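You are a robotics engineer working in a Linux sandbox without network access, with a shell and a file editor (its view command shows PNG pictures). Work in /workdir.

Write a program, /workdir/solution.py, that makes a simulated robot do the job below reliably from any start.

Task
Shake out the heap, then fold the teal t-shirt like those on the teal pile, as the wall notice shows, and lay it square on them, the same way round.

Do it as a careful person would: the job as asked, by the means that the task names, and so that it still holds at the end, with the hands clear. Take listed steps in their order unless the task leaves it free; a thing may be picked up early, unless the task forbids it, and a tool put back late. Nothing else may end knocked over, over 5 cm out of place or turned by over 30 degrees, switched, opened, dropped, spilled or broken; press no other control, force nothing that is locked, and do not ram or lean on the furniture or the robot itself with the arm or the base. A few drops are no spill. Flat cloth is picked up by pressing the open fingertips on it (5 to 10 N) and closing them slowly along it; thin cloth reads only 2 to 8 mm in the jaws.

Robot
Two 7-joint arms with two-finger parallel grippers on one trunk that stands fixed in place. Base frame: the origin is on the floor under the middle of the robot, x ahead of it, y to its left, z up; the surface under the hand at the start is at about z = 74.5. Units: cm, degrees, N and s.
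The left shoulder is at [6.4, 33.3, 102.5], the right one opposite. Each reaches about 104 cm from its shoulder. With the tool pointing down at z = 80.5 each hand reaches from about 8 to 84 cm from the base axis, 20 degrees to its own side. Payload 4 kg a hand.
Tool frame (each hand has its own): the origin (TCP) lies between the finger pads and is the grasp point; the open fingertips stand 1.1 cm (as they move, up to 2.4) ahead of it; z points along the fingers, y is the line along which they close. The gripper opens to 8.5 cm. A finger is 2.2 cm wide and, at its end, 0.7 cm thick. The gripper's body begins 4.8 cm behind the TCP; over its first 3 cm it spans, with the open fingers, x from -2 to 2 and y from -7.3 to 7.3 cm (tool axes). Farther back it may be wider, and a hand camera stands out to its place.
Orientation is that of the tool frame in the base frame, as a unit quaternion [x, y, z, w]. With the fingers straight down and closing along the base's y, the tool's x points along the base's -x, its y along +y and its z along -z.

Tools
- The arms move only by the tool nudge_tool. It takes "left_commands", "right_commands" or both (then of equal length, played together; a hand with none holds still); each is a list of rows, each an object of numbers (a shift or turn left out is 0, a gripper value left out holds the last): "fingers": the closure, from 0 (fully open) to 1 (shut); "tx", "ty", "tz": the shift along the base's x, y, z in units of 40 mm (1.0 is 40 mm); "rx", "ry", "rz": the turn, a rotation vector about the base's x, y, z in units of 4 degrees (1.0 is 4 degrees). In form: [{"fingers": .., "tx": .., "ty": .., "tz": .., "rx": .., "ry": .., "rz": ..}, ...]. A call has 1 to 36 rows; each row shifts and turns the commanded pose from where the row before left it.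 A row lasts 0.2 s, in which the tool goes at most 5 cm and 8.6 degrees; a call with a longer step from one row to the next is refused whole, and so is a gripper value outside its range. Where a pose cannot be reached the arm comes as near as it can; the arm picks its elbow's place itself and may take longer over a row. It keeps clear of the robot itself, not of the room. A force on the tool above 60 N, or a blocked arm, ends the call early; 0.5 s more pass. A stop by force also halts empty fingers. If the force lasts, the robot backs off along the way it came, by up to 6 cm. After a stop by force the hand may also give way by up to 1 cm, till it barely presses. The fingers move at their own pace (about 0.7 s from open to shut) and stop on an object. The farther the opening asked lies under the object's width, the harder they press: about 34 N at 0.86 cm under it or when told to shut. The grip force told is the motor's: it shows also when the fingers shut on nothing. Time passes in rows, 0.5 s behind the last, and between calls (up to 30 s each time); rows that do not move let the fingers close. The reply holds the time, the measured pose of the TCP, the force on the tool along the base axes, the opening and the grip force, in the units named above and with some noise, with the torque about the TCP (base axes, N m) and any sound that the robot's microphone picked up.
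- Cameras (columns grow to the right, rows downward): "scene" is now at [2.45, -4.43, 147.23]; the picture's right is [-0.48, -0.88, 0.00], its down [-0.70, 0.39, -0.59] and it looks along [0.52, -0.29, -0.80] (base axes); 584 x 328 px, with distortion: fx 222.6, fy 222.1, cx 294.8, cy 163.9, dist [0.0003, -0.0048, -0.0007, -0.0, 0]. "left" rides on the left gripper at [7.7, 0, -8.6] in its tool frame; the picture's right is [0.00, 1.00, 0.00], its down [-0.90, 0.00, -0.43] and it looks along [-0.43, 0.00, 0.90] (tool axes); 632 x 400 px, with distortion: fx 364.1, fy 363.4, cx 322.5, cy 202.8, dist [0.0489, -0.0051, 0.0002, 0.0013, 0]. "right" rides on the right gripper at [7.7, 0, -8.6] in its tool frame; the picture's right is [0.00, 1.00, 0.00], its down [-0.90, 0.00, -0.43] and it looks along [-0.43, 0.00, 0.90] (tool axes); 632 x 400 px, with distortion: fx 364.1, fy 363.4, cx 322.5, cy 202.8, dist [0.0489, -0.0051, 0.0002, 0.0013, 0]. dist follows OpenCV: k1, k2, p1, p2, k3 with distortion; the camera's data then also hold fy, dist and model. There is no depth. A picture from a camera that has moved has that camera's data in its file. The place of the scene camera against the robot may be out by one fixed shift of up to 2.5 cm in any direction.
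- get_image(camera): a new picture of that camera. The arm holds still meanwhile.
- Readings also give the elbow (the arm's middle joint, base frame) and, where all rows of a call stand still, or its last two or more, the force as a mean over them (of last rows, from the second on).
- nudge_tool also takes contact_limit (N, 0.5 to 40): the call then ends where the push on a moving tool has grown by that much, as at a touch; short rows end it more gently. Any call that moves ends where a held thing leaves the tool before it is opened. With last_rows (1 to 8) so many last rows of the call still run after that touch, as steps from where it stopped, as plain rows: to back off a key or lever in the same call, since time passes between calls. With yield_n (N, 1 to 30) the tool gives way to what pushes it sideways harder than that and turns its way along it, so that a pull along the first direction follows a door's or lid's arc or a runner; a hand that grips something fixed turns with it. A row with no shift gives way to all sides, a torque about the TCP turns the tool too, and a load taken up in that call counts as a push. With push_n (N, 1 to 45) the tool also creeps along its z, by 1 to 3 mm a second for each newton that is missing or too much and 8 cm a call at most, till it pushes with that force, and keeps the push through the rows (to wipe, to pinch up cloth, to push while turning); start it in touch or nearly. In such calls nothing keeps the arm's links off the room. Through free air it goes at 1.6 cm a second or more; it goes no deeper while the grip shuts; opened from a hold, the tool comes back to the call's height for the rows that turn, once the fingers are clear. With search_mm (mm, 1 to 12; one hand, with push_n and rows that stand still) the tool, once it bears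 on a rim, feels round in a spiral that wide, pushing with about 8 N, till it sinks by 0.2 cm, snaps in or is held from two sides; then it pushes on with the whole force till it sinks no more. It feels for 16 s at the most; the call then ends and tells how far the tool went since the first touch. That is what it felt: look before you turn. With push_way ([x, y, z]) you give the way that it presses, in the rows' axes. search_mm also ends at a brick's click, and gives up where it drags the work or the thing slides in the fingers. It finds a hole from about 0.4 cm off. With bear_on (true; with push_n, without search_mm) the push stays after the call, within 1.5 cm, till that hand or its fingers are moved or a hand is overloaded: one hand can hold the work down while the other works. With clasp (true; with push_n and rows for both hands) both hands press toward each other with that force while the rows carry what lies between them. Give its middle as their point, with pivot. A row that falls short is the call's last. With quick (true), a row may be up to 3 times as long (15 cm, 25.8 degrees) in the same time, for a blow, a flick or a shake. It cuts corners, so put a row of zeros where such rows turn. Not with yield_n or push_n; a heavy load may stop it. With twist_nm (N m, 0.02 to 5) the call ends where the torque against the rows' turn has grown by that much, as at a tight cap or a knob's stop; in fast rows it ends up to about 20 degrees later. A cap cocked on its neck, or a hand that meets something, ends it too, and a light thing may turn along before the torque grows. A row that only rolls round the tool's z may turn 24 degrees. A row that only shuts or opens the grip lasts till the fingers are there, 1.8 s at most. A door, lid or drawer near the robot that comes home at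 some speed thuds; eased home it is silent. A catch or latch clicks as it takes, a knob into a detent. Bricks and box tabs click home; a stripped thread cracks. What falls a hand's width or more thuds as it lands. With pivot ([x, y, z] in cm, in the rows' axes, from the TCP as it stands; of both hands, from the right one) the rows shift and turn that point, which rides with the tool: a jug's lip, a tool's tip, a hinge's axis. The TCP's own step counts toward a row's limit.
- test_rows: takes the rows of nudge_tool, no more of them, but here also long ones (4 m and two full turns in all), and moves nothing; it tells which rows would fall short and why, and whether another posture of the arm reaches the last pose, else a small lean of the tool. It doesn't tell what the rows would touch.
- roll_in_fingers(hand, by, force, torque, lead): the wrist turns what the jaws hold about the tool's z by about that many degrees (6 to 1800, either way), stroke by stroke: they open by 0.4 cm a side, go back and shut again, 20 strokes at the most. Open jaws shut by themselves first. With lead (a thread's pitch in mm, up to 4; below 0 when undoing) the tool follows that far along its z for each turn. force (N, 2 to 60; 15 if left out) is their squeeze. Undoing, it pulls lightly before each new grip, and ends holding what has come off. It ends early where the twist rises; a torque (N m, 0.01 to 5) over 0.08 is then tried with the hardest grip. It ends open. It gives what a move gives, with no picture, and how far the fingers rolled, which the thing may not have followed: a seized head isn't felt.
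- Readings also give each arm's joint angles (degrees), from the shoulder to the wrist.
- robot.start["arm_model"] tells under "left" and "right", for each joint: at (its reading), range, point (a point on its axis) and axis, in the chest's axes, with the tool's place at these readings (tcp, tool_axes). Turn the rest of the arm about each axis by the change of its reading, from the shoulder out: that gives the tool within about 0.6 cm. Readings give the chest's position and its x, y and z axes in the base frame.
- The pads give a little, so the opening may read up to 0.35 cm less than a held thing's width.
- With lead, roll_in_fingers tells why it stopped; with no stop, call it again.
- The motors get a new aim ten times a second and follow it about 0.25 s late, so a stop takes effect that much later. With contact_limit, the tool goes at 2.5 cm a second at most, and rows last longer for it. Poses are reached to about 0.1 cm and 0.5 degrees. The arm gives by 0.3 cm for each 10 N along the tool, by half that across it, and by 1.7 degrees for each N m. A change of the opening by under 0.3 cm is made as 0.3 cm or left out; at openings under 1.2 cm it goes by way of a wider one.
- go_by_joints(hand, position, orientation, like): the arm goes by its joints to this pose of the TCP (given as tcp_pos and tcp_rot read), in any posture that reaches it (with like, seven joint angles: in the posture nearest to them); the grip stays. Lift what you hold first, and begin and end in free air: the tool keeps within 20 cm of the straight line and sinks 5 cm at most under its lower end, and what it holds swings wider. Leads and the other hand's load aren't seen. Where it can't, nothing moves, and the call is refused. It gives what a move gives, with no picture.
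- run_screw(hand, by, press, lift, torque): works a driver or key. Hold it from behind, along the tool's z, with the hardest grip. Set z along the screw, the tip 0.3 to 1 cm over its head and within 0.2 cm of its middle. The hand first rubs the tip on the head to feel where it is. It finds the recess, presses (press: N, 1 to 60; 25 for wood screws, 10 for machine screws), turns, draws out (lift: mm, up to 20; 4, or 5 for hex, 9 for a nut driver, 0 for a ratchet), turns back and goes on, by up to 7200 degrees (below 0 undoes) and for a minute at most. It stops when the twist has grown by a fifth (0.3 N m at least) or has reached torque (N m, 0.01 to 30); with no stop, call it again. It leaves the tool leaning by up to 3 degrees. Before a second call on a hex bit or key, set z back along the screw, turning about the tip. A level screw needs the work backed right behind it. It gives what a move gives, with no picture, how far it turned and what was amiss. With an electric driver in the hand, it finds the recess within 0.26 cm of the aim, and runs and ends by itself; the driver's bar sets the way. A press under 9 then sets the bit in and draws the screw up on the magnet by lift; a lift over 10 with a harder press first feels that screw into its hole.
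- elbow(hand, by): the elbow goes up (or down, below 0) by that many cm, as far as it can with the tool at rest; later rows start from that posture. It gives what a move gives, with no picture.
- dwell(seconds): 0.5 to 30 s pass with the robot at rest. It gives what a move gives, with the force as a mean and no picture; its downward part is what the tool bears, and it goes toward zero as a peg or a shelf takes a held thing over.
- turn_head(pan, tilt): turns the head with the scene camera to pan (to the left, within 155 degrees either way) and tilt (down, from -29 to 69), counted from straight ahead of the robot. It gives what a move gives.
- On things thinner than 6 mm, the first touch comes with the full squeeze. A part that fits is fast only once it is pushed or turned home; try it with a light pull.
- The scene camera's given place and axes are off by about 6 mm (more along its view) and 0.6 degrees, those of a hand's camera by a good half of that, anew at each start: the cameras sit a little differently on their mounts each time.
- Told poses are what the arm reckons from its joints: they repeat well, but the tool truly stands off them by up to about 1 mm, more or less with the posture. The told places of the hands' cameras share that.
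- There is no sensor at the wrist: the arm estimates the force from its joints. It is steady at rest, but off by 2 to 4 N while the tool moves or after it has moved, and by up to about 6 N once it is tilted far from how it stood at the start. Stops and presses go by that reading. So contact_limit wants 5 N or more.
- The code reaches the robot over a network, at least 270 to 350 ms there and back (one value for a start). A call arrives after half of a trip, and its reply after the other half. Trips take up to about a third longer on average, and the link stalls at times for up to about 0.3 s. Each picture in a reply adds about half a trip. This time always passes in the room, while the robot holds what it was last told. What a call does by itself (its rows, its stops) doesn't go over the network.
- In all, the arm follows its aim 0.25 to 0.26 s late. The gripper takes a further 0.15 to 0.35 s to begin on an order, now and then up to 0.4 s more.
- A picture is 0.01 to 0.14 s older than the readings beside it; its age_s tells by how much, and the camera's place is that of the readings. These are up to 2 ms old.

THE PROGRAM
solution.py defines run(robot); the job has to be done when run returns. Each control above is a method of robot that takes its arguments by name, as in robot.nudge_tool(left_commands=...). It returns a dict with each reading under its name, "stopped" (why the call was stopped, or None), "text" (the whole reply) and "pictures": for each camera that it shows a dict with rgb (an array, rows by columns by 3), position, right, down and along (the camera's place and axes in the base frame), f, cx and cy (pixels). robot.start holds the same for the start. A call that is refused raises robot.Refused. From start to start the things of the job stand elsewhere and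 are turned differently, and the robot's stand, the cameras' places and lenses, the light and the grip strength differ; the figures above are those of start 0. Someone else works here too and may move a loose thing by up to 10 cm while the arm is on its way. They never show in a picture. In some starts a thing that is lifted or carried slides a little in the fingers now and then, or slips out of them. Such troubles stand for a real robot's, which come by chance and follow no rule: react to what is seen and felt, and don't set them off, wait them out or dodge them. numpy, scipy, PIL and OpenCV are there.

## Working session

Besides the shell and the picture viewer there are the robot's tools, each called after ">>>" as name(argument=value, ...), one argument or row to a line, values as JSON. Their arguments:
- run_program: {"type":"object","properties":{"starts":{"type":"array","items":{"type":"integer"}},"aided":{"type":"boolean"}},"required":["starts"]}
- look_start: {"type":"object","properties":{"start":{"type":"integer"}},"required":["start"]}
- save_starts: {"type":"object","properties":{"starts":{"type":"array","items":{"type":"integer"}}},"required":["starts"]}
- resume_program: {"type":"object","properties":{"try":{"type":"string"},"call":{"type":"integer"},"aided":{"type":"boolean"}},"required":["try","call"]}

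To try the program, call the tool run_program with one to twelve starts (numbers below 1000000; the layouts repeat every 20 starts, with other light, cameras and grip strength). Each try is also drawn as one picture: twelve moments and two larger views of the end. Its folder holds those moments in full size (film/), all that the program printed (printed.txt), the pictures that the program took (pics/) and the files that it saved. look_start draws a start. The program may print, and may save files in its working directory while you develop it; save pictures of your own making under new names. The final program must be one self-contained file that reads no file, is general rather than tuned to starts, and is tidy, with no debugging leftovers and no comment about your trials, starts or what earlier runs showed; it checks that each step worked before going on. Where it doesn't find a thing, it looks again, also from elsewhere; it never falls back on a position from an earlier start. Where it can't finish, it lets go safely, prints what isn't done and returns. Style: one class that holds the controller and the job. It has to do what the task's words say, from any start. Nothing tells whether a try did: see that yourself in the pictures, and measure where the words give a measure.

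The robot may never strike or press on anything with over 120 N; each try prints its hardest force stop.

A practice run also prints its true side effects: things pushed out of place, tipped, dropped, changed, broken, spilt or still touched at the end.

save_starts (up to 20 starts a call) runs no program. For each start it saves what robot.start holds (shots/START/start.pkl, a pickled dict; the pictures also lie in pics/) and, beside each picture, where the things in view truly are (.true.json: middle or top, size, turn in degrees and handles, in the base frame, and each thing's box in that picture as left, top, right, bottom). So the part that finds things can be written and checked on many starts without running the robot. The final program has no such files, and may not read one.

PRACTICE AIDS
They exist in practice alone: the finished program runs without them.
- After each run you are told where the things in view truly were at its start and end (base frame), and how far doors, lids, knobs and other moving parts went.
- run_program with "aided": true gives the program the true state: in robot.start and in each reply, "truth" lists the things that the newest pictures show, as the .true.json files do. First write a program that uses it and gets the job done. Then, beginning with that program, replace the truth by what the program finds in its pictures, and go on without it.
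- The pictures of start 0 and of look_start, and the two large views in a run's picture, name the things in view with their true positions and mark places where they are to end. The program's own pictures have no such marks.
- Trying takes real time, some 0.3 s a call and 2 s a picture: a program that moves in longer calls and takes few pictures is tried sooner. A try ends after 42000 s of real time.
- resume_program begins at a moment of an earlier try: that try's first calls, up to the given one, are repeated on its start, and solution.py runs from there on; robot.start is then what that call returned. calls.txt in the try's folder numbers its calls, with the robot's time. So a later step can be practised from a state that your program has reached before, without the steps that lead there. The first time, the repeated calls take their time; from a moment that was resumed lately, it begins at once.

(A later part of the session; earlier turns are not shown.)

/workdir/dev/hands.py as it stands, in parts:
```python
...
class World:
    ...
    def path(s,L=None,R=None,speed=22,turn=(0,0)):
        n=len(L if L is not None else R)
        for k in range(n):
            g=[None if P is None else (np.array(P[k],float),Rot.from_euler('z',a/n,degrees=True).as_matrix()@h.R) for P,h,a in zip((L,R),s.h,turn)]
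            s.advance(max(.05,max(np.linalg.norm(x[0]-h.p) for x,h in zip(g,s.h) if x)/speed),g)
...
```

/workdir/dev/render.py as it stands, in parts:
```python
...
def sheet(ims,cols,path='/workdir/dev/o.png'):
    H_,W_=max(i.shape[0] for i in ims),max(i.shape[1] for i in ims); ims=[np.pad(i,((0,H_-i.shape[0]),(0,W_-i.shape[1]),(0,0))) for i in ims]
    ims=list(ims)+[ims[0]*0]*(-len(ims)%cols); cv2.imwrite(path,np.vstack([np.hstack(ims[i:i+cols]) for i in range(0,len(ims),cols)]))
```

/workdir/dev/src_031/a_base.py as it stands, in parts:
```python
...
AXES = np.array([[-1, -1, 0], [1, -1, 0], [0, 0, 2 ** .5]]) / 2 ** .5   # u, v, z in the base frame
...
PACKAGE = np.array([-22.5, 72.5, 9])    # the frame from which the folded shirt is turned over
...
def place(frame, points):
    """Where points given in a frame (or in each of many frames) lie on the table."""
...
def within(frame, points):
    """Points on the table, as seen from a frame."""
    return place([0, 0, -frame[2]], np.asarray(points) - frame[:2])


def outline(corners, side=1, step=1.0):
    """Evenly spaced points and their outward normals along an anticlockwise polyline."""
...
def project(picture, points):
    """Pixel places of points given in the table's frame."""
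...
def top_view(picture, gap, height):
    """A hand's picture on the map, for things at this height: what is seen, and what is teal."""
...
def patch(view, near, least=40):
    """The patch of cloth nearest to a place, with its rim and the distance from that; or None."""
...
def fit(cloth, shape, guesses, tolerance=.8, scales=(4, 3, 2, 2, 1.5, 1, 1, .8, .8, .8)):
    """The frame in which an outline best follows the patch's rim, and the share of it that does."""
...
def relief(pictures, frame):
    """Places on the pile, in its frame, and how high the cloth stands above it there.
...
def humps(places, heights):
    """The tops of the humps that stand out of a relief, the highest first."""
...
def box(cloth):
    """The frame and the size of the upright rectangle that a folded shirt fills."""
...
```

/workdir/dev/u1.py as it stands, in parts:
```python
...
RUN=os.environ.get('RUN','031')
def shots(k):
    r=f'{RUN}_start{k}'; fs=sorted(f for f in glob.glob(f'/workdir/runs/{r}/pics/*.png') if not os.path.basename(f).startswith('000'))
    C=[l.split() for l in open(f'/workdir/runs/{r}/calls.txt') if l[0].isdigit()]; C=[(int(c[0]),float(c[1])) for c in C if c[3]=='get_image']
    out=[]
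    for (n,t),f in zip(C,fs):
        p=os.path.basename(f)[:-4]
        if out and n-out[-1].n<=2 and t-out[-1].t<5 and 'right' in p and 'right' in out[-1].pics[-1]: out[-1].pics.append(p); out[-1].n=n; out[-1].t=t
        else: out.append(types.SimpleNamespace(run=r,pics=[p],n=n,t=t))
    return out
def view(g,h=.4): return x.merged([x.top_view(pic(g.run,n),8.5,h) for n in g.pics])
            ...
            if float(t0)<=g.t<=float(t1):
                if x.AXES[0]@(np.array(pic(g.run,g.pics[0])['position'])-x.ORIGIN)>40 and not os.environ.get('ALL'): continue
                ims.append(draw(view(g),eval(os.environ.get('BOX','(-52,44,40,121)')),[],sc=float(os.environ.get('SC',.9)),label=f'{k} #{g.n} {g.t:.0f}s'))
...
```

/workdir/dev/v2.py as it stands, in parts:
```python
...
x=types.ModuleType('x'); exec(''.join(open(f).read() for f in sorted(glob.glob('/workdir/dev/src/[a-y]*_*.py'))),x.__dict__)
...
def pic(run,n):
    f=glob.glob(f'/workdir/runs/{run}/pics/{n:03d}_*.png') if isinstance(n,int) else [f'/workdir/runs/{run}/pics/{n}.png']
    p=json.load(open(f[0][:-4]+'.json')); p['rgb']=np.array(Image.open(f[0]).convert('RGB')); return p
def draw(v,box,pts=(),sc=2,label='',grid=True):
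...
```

View /workdir/dev/o.png

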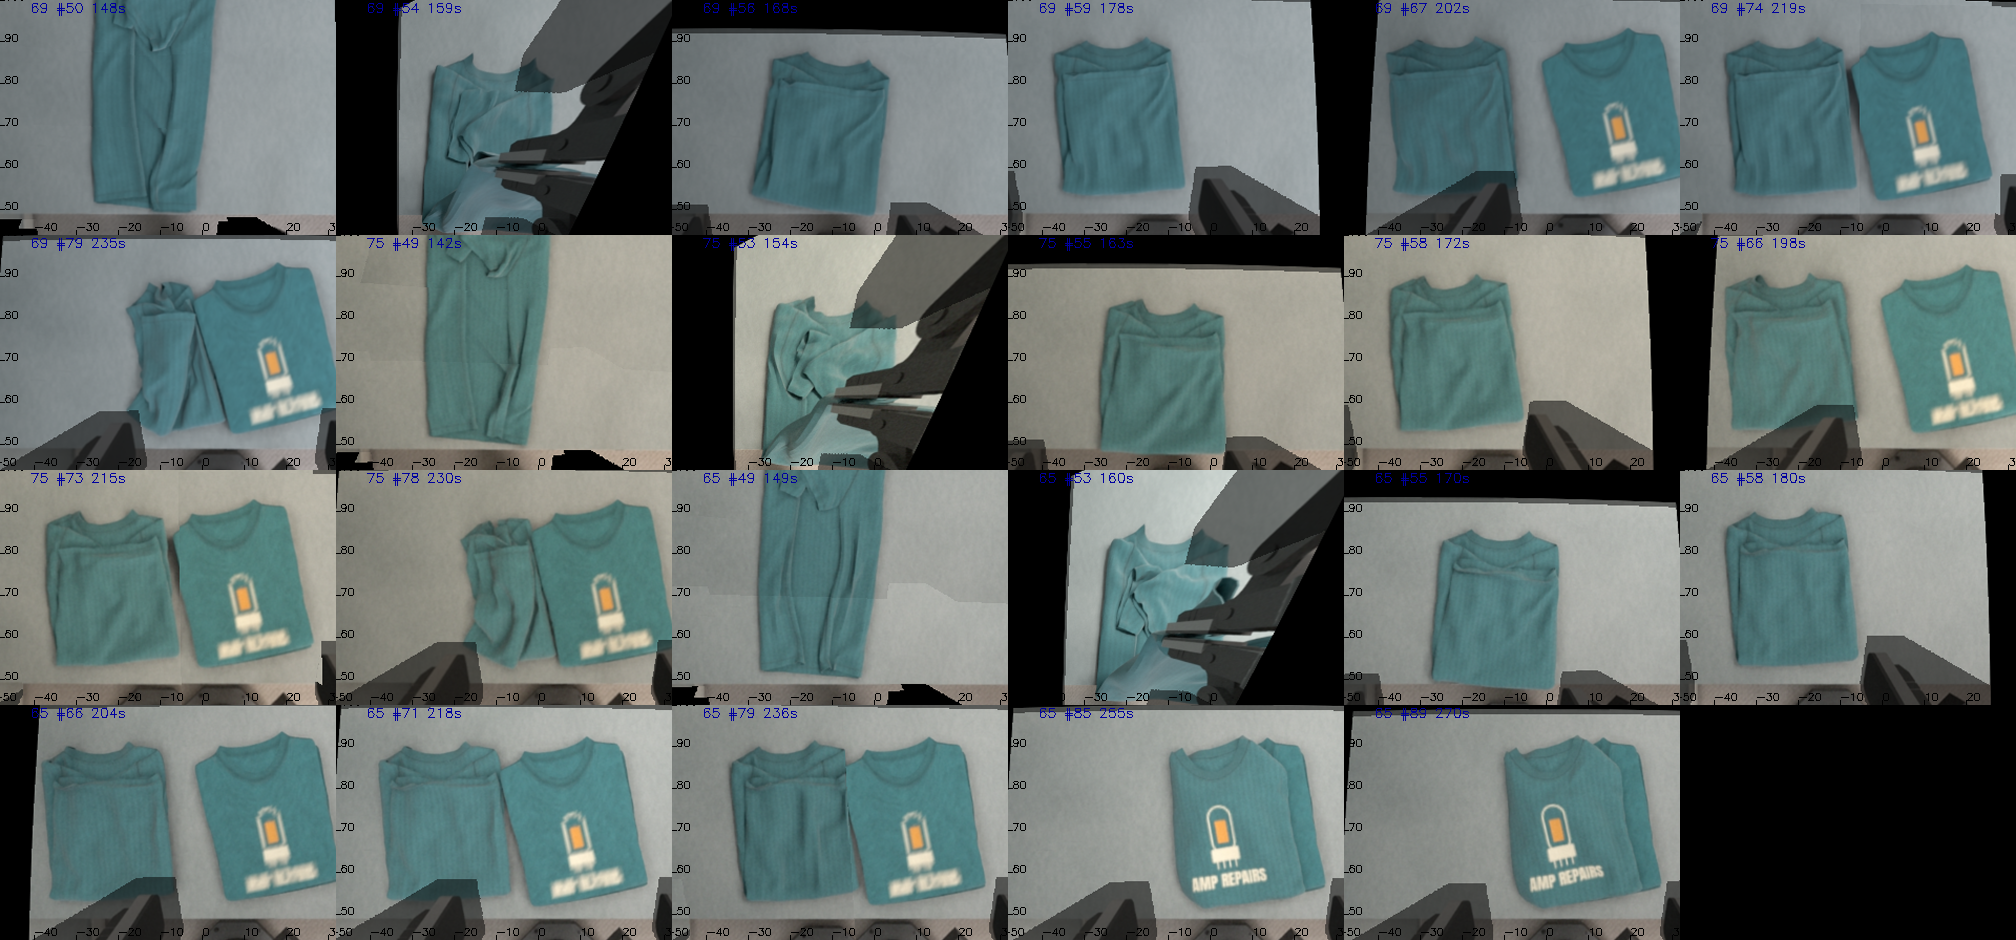

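```bash
cd /workdir/dev; cat > u2.py <<'EOF'
from u1 import *
shape=x.outline(x.HALF*[(-1,.75),(-1,-1),(1,-1),(1,.75)])
for k in sys.argv[1:]:
    r=f'031_start{k}'; fs=sorted(f for f in glob.glob(f'/workdir/runs/{r}/pics/*.png') if not os.path.basename(f).startswith('000'))
    C=[l.split() for l in open(f'/workdir/runs/{r}/calls.txt') if l[0].isdigit()]; C=[(int(c[0]),float(c[1])) for c in C if c[3]=='get_image']
    N=[os.path.basename(f)[:-4] for f in fs]; i=[j for j,n in enumerate(N) if 'left' in n and j>4 and C[j][1]-C[j-1][1]>8 and C[j][1]-C[j-3][1]<22 and C[j-1][1]-C[j-3][1]<8]
    if not i: continue
    i=i[0]; v=x.top_view(pic(r,N[i+2]),8.5,1.); fr,size=x.box(x.patch(v,x.PACKAGE[:2])); goal=np.r_[x.place(fr,[(size[0]+x.WIDTH)/2+2.3,-1.7]),fr[2]+5]
    print(k,'package',fr,size,'goal',goal)
    for j in range(i+3,min(i+10,len(N))):
        p=pic(r,N[j]); cam=x.AXES@(np.array(p['position'])-x.ORIGIN); near=cam[:2]+(0,2)
        if cam[0]<-10: print('    flip look',C[j]); break
        cl=x.patch(x.top_view(p,8.5,3.3),near,least=300); f,sh=x.fit(cl,shape,[np.r_[at,t] for at in (cl.points.mean(0),near) for t in range(-30,31,15)])
        print('   ',C[j],f,round(sh,2),'miss',np.r_[x.within(goal,f[:2]),f[2]-goal[2]],'area',len(cl.points)//16)
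EOF
python3 u2.py 64 65 66 68 69 70 71 72 74 75
```

```text
64 package [-22.   72.2   8. ] [28.3 38.1] goal [ 8.7 74.8 13. ]
    (60, 180.4) [ 63.   75.2 -14. ] 0.85 miss [ 53.  -11.9 -27. ] area 946
    (66, 200.7) [16.5 75.2 14.7] 0.79 miss [ 7.7 -1.4  1.7] area 929
    (71, 213.9) [ 8.5 74.3 14.3] 0.79 miss [-0.3 -0.5  1.3] area 931
    flip look (73, 217.7)
65 package [-21.8  71.6   5.5] [28.6 36.4] goal [ 9.1 72.8 10.5]
    (60, 185.7) [60.9 83.8  5.7] 0.9 miss [52.9  1.4 -4.8] area 953
    (66, 204.3) [15.6 73.8 10.5] 0.84 miss [ 6.5 -0.2  0. ] area 945
    (71, 218.1) [ 8.1 72.6 10.9] 0.72 miss [-1.1 -0.1  0.4] area 1897
    (77, 233.2) [ 8.9 72.6  9. ] 0.63 miss [-0.3 -0.2 -1.5] area 1863
    flip look (79, 236.1)
66 package [-22.   72.    5.5] [28.3 35.9] goal [ 8.8 73.3 10.5]
    (61, 180.4) [54.2 83.9  8.1] 0.85 miss [46.6  2.1 -2.4] area 943
    (67, 198.5) [16.3 74.3 11.6] 0.76 miss [ 7.6 -0.4  1.1] area 920
    (72, 212.3) [ 8.5 73.  12.5] 0.68 miss [-0.3 -0.2  2. ] area 1854
    flip look (74, 215.9)
68 package [-21.7  72.    6. ] [27.3 35.9] goal [ 8.6 73.5 11. ]
    (62, 188.2) [64.  77.9 -1.5] 0.76 miss [ 55.2  -6.3 -12.5] area 905
    (68, 209.6) [16.  74.2 10.5] 0.71 miss [ 7.4 -0.7 -0.5] area 899
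    (73, 224.7) [ 8.3 73.4 10.5] 0.72 miss [-0.3 -0.1 -0.5] area 902
    flip look (75, 227.9)
69 package [-21.9  71.8   5.5] [28.1 36.1] goal [ 8.7 73.  10.5]
    (61, 182.9) [61.  82.9  9.9] 0.89 miss [53.2  0.2 -0.6] area 958
    (67, 201.9) [16.  73.6 11.1] 0.8 miss [ 7.3 -0.8  0.6] area 932
    (72, 215.2) [-20.5  73.3   2.1] 0.65 miss [-28.7   5.6  -8.4] area 1870
    flip look (74, 219.0)
70 package [-22.2  71.7   7. ] [27.8 35.9] goal [ 8.3 73.7 12. ]
    (60, 182.1) [65.5 77.9 12.8] 0.86 miss [56.8 -7.8  0.8] area 895
    (66, 202.1) [16.2 73.5 12.6] 0.74 miss [ 7.7 -1.9  0.6] area 912
    (71, 216.6) [ 8.  73.2 13.6] 0.63 miss [-0.4 -0.5  1.6] area 1795
    flip look (73, 220.2)
71 package [-22.1  72.    7. ] [28.6 36.3] goal [ 8.8 74.1 12. ]
    (59, 181.1) [67.3 77.6 13.1] 0.89 miss [58.  -8.7  1.1] area 944
    (65, 202.1) [16.8 73.9 12.1] 0.76 miss [ 7.8 -1.9  0.1] area 923
    (70, 216.1) [ 8.9 74.  11.8] 0.77 miss [ 0.1 -0.1 -0.2] area 926
    flip look (72, 219.8)
72 package [-21.9  72.    9. ] [27.4 36.8] goal [ 8.3 75.  14. ]
    (207, 638.2) [ 52.1  81.2 -22.5] 0.81 miss [ 44.   -4.7 -36.5] area 921
    (213, 658.3) [15.5 79.8  3.8] 0.81 miss [  8.2   2.9 -10.2] area 928
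    (218, 672.9) [26.3 80.5  2.4] 0.8 miss [ 18.8   1.  -11.6] area 924
    (223, 687.4) [15.5 75.9 17.4] 0.82 miss [ 7.2 -0.9  3.4] area 924
    (228, 701.6) [ 7.4 74.3 15.1] 0.63 miss [-1.  -0.5  1.1] area 1809
    (234, 717.0) [ 8.2 74.3 13.8] 0.63 miss [-0.2 -0.7 -0.2] area 1787
    flip look (237, 722.6)
74 package [-22.   71.5   7. ] [28.7 38.3] goal [ 8.9 73.6 12. ]
    (60, 184.3) [57.9 73.   4.4] 0.89 miss [ 47.8 -10.7  -7.6] area 948
    (66, 205.0) [16.7 73.6 12. ] 0.8 miss [ 7.6 -1.6  0. ] area 939
    (71, 218.3) [ 9.  73.3 12.1] 0.82 miss [-0.1 -0.3  0.1] area 945
    flip look (73, 221.4)
75 package [-22.   71.9   6. ] [28.9 35.9] goal [ 9.1 73.4 11. ]
    (60, 177.6) [62.4 72.   4. ] 0.82 miss [ 52.1 -11.5  -7. ] area 930
    (66, 198.1) [16.5 73.3 10.4] 0.75 miss [ 7.3 -1.5 -0.6] area 921
    (71, 211.7) [-20.4  73.5   3.5] 0.76 miss [-29.    5.7  -7.5] area 1862
    flip look (73, 214.6)
```

```bash
cd /workdir/dev; cat > u3.py <<'EOF'
from u1 import *
ims=[]
for a in sys.argv[1:]:
    k,t0,t1=a.split(':'); G=[g for g in shots(k) if float(t0)<=g.t<=float(t1) and x.AXES[0]@(np.array(pic(g.run,g.pics[0])['position'])-x.ORIGIN)<40]
    out=[]
    for g in G:
        if out and 'right' in g.pics[0] and 'right' in out[-1].pics[0] and g.t-out[-1].t<9: out[-1].pics+=g.pics; out[-1].t=g.t
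        else: out.append(g)
    ims+=[draw(view(g),(-58,42,40,112),[],sc=.64,label=f'{k} #{g.n} {g.t:.0f}s',grid=False) for g in out]
sheet(ims,8); print(len(ims))
EOF
python3 u3.py 67:95:680 71:285:720; cp o.png o1.png; python3 u3.py 72:215:590 65:310:720; cp o.png o2.png
```

```text
43
32
```

View /workdir/dev/o1.png

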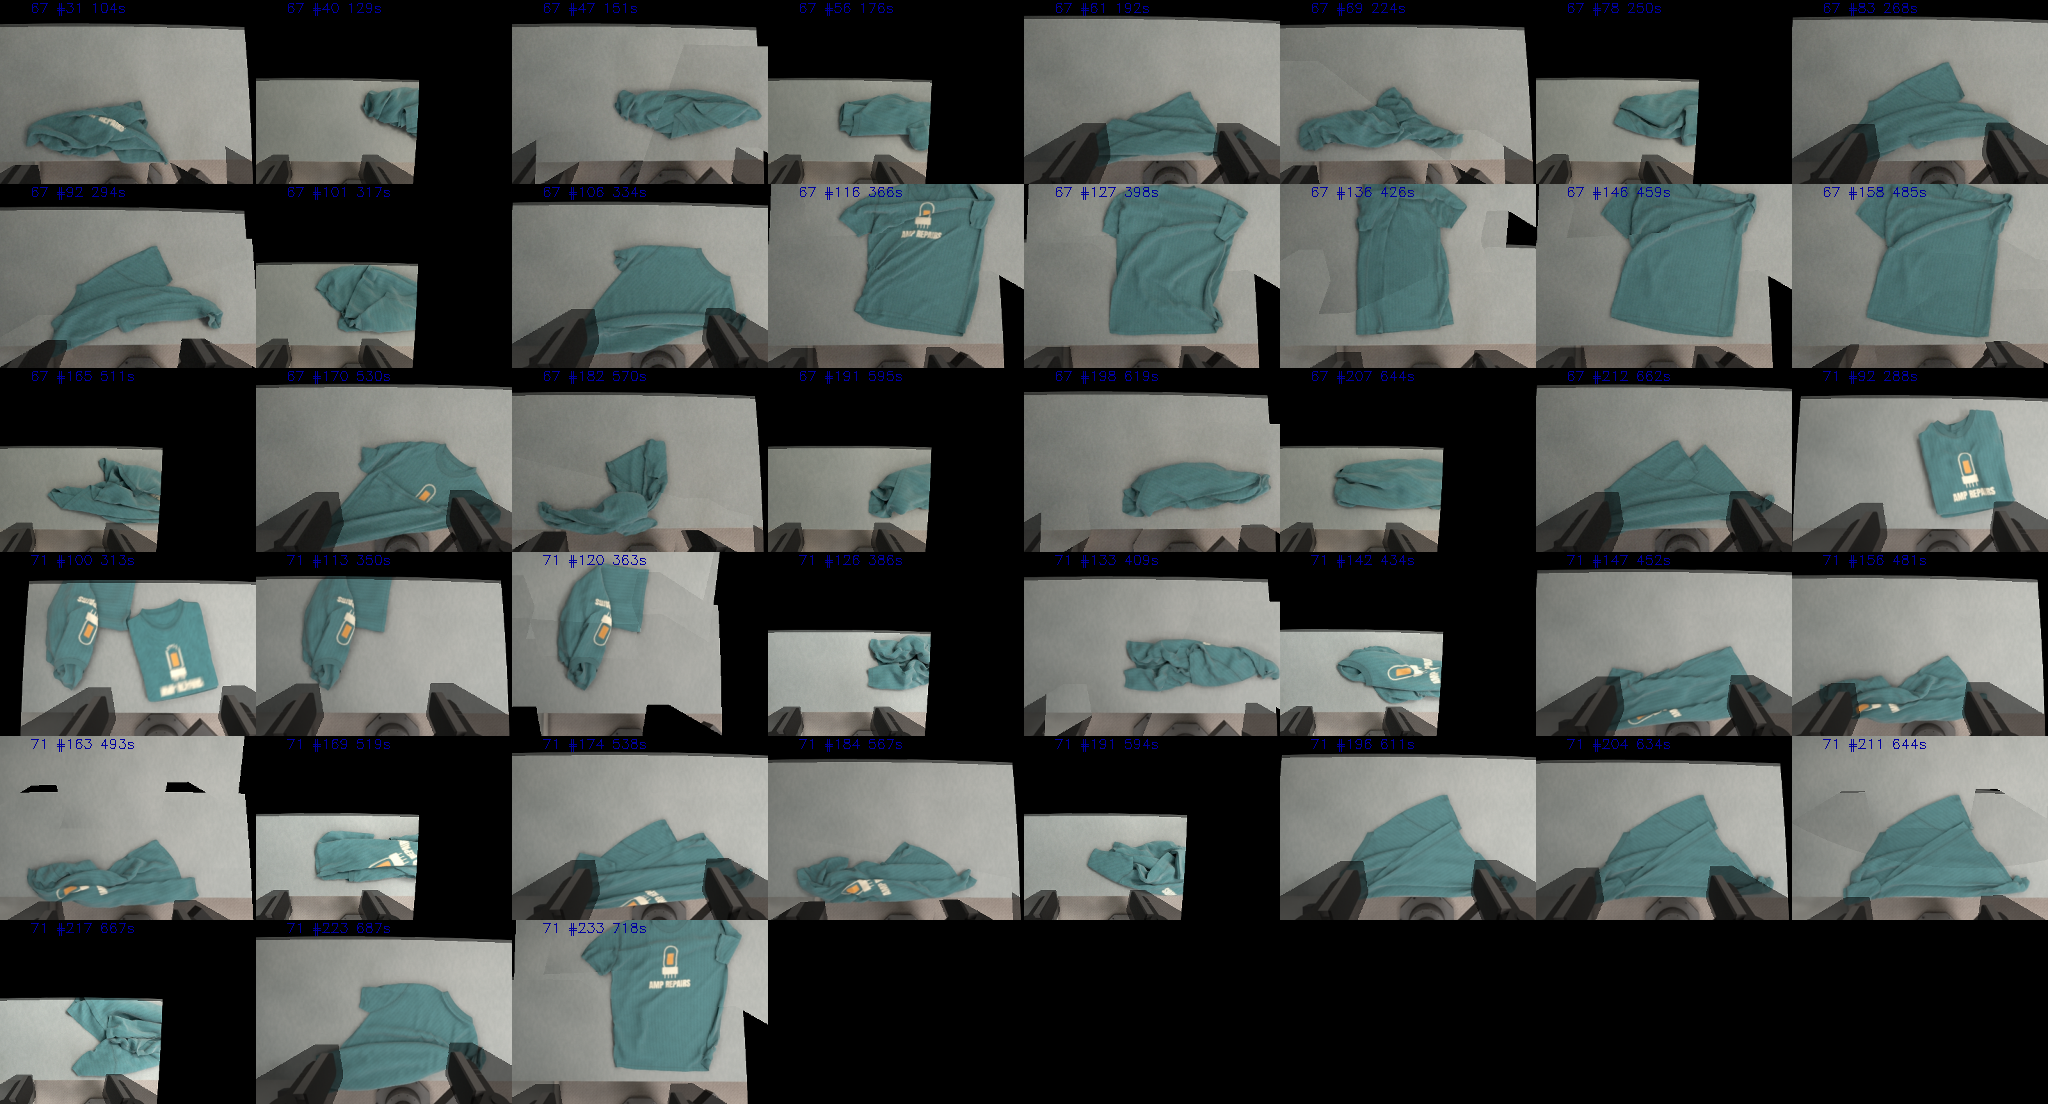

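View /workdir/dev/o2.png

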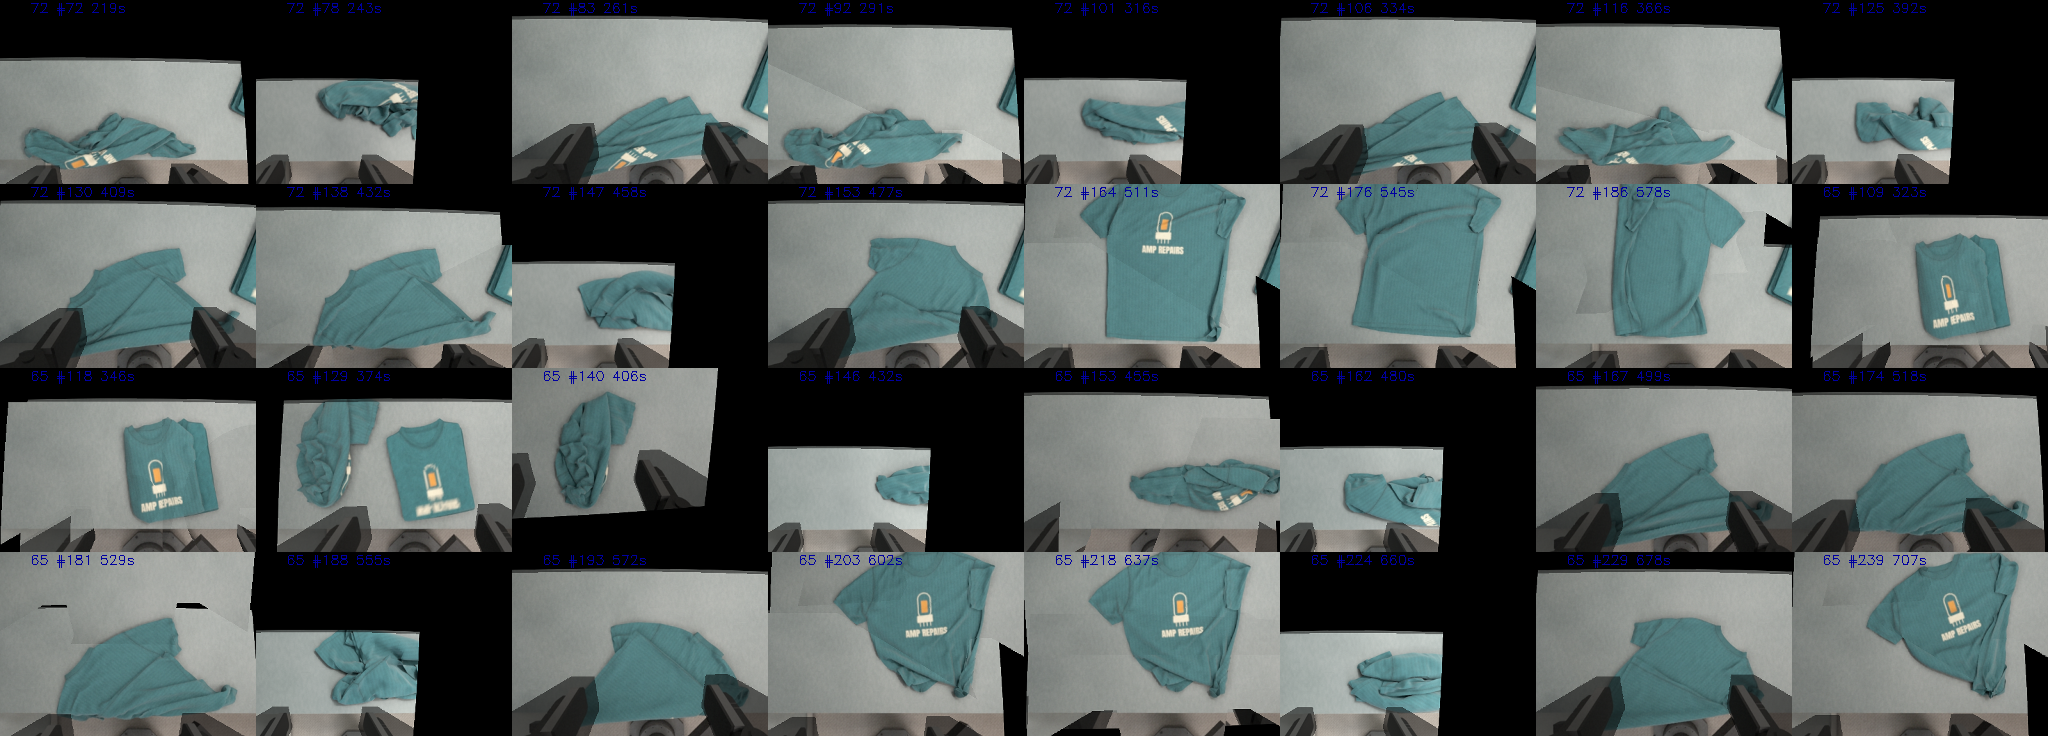

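```bash
cd /workdir/dev; ls ../runs/031_start67/film ../runs/031_start64/film | tr '\n' ' '; cat > u4.py <<'EOF'
"""u4.py K[:n]...: the last (or nth) survey of each run: picture and heights"""
from u1 import *
ims=[];hs=[]
for a in sys.argv[1:]:
    k=a.split(':')[0]; r=f'{RUN}_start{k}'; fs=sorted(os.path.basename(f)[:-4] for f in glob.glob(f'/workdir/runs/{r}/pics/*.png') if not os.path.basename(f).startswith('000'))
    P=[pic(r,n) for n in fs]; cam=[x.AXES@(np.array(p['position'])-x.ORIGIN) for p in P]
    S=[i for i in range(len(P)-2) if abs(cam[i][2]-cam[i+1][2]-10)<1.5 and abs(cam[i+1][0]-cam[i+2][0]-20)<2]
    for n,i in enumerate(S):
        cl=x.patch(x.top_view(P[i],8.5,4.2),cam[i][:2],least=300); 
        j=max(j for j in range(i) if cam[j][0]<-10); c0=x.patch(x.top_view(P[j-1],8.5,3.3),cam[j-1][:2]+(0,2),least=300)
        fr,_=x.fit(c0,x.outline(x.HALF*[(-1,.75),(-1,-1),(1,-1),(1,.75)]),[np.r_[cam[i][:2]+(0,2),t] for t in (0,15)])
        pl,H=x.relief(P[i:i+3],fr); rim=x.within(fr,cl.rim)
        print(k,n,'max %.1f p99 %.1f med %.1f ink %.1f'%(H.max(),np.percentile(H,99),np.median(H),x.within(fr,cl.ink).mean(0)[0]),'over',-rim.min(0)-x.HALF,rim.max(0)-x.HALF,np.round(x.humps(pl,H)).tolist())
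        if n<len(S)-1 and ':' not in a: continue
        a_,b=np.meshgrid(np.arange(-18,18,1/9),np.arange(22,-22,-1/9)); c,w=x.project(P[i],np.dstack([x.place(fr,np.dstack([a_,b])),0*b+5.2]))
        im=cv2.remap(P[i]['rgb'].astype(np.float32),c,w,cv2.INTER_CUBIC); teal=im[...,1]>im[...,0]*1.3; im=(150*(im/np.median(im[...,1][teal])).clip(0,9)**1.8).clip(0,255).astype(np.uint8)
        cv2.rectangle(im,(33,33),(291,362),(255,0,0)); cv2.putText(im,f'{k}/{n}',(3,14),0,.5,(200,0,0))
        h=np.zeros_like(im); m=cv2.resize(cv2.applyColorMap(np.clip(H[::-1]/6*255,0,255).astype(np.uint8),cv2.COLORMAP_JET)[...,::-1],None,fx=1.8,fy=1.8); y0,x0=(np.array(h.shape[:2])-m.shape[:2])//2; h[y0:y0+m.shape[0],x0:x0+m.shape[1]]=m
        ims.append(im); hs.append(h)
n=min(6,len(ims)); sheet(ims[:n]+hs[:n]+ims[n:]+[0*ims[0]]*(2*n-len(ims) if len(ims)>n else 0)+hs[n:],n)
EOF
python3 u4.py 66 68 74 69 71 72; python3 -c "
from PIL import Image
im=Image.open('/workdir/runs/031_start73/film/03_70s.png'); print(im.size)"
```

```text
../runs/031_start64/film: 00_0s.png 01_30s.png 02_55s.png 03_84s.png 04_115s.png 05_160s.png 06_205s.png 07_265s.png 08_332s.png 09_414s.png 10_527s.png 11_652s.png  ../runs/031_start67/film: 00_0s.png 01_28s.png 02_59s.png 03_85s.png 04_111s.png 05_146s.png 06_203s.png 07_267s.png 08_334s.png 09_426s.png 10_565s.png 11_670s.png 66 0 max 3.0 p99 2.9 med 1.7 ink 0.1 over [0.1 0.4] [ 1.1 -0.1] []
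68 0 max 2.7 p99 2.6 med 0.9 ink -0.9 over [-0.9  0.5] [ 0.9 -0.4] [[10.0, 4.0]]
68 1 max 2.8 p99 2.6 med 0.9 ink -0.9 over [-0.9  0.5] [ 0.9 -0.4] [[-13.0, -16.0], [7.0, 1.0]]
68 2 max 2.6 p99 2.4 med 0.8 ink -0.8 over [-0.8  0.5] [ 1.  -0.4] [[-13.0, -16.0], [6.0, 3.0], [12.0, 1.0]]
74 0 max 3.6 p99 3.5 med 2.6 ink -0.6 over [1.5 0.8] [1.2 1.6] []
69 0 max 3.6 p99 3.5 med 2.3 ink -0.8 over [-0.1  0.6] [1.1 0.3] []
71 0 max 3.0 p99 3.0 med 1.8 ink -0.5 over [-0.   1.3] [1.3 0.4] []
72 0 max 3.4 p99 3.2 med 1.4 ink -5.6 over [2.2 0.5] [ 1.4 -0.1] [[13.0, -11.0], [-0.0, 0.0], [-11.0, -12.0]]
72 1 max 5.9 p99 4.2 med 1.5 ink -5.6 over [2.2 0.5] [ 1.4 -0.1] [[4.0, 5.0], [6.0, -1.0], [-11.0, -16.0], [-0.0, 1.0]]
72 2 max 5.7 p99 2.9 med 1.6 ink -5.7 over [2.2 0.5] [ 1.4 -0.1] [[6.0, 0.0], [-1.0, 1.0]]
(640, 400)
```

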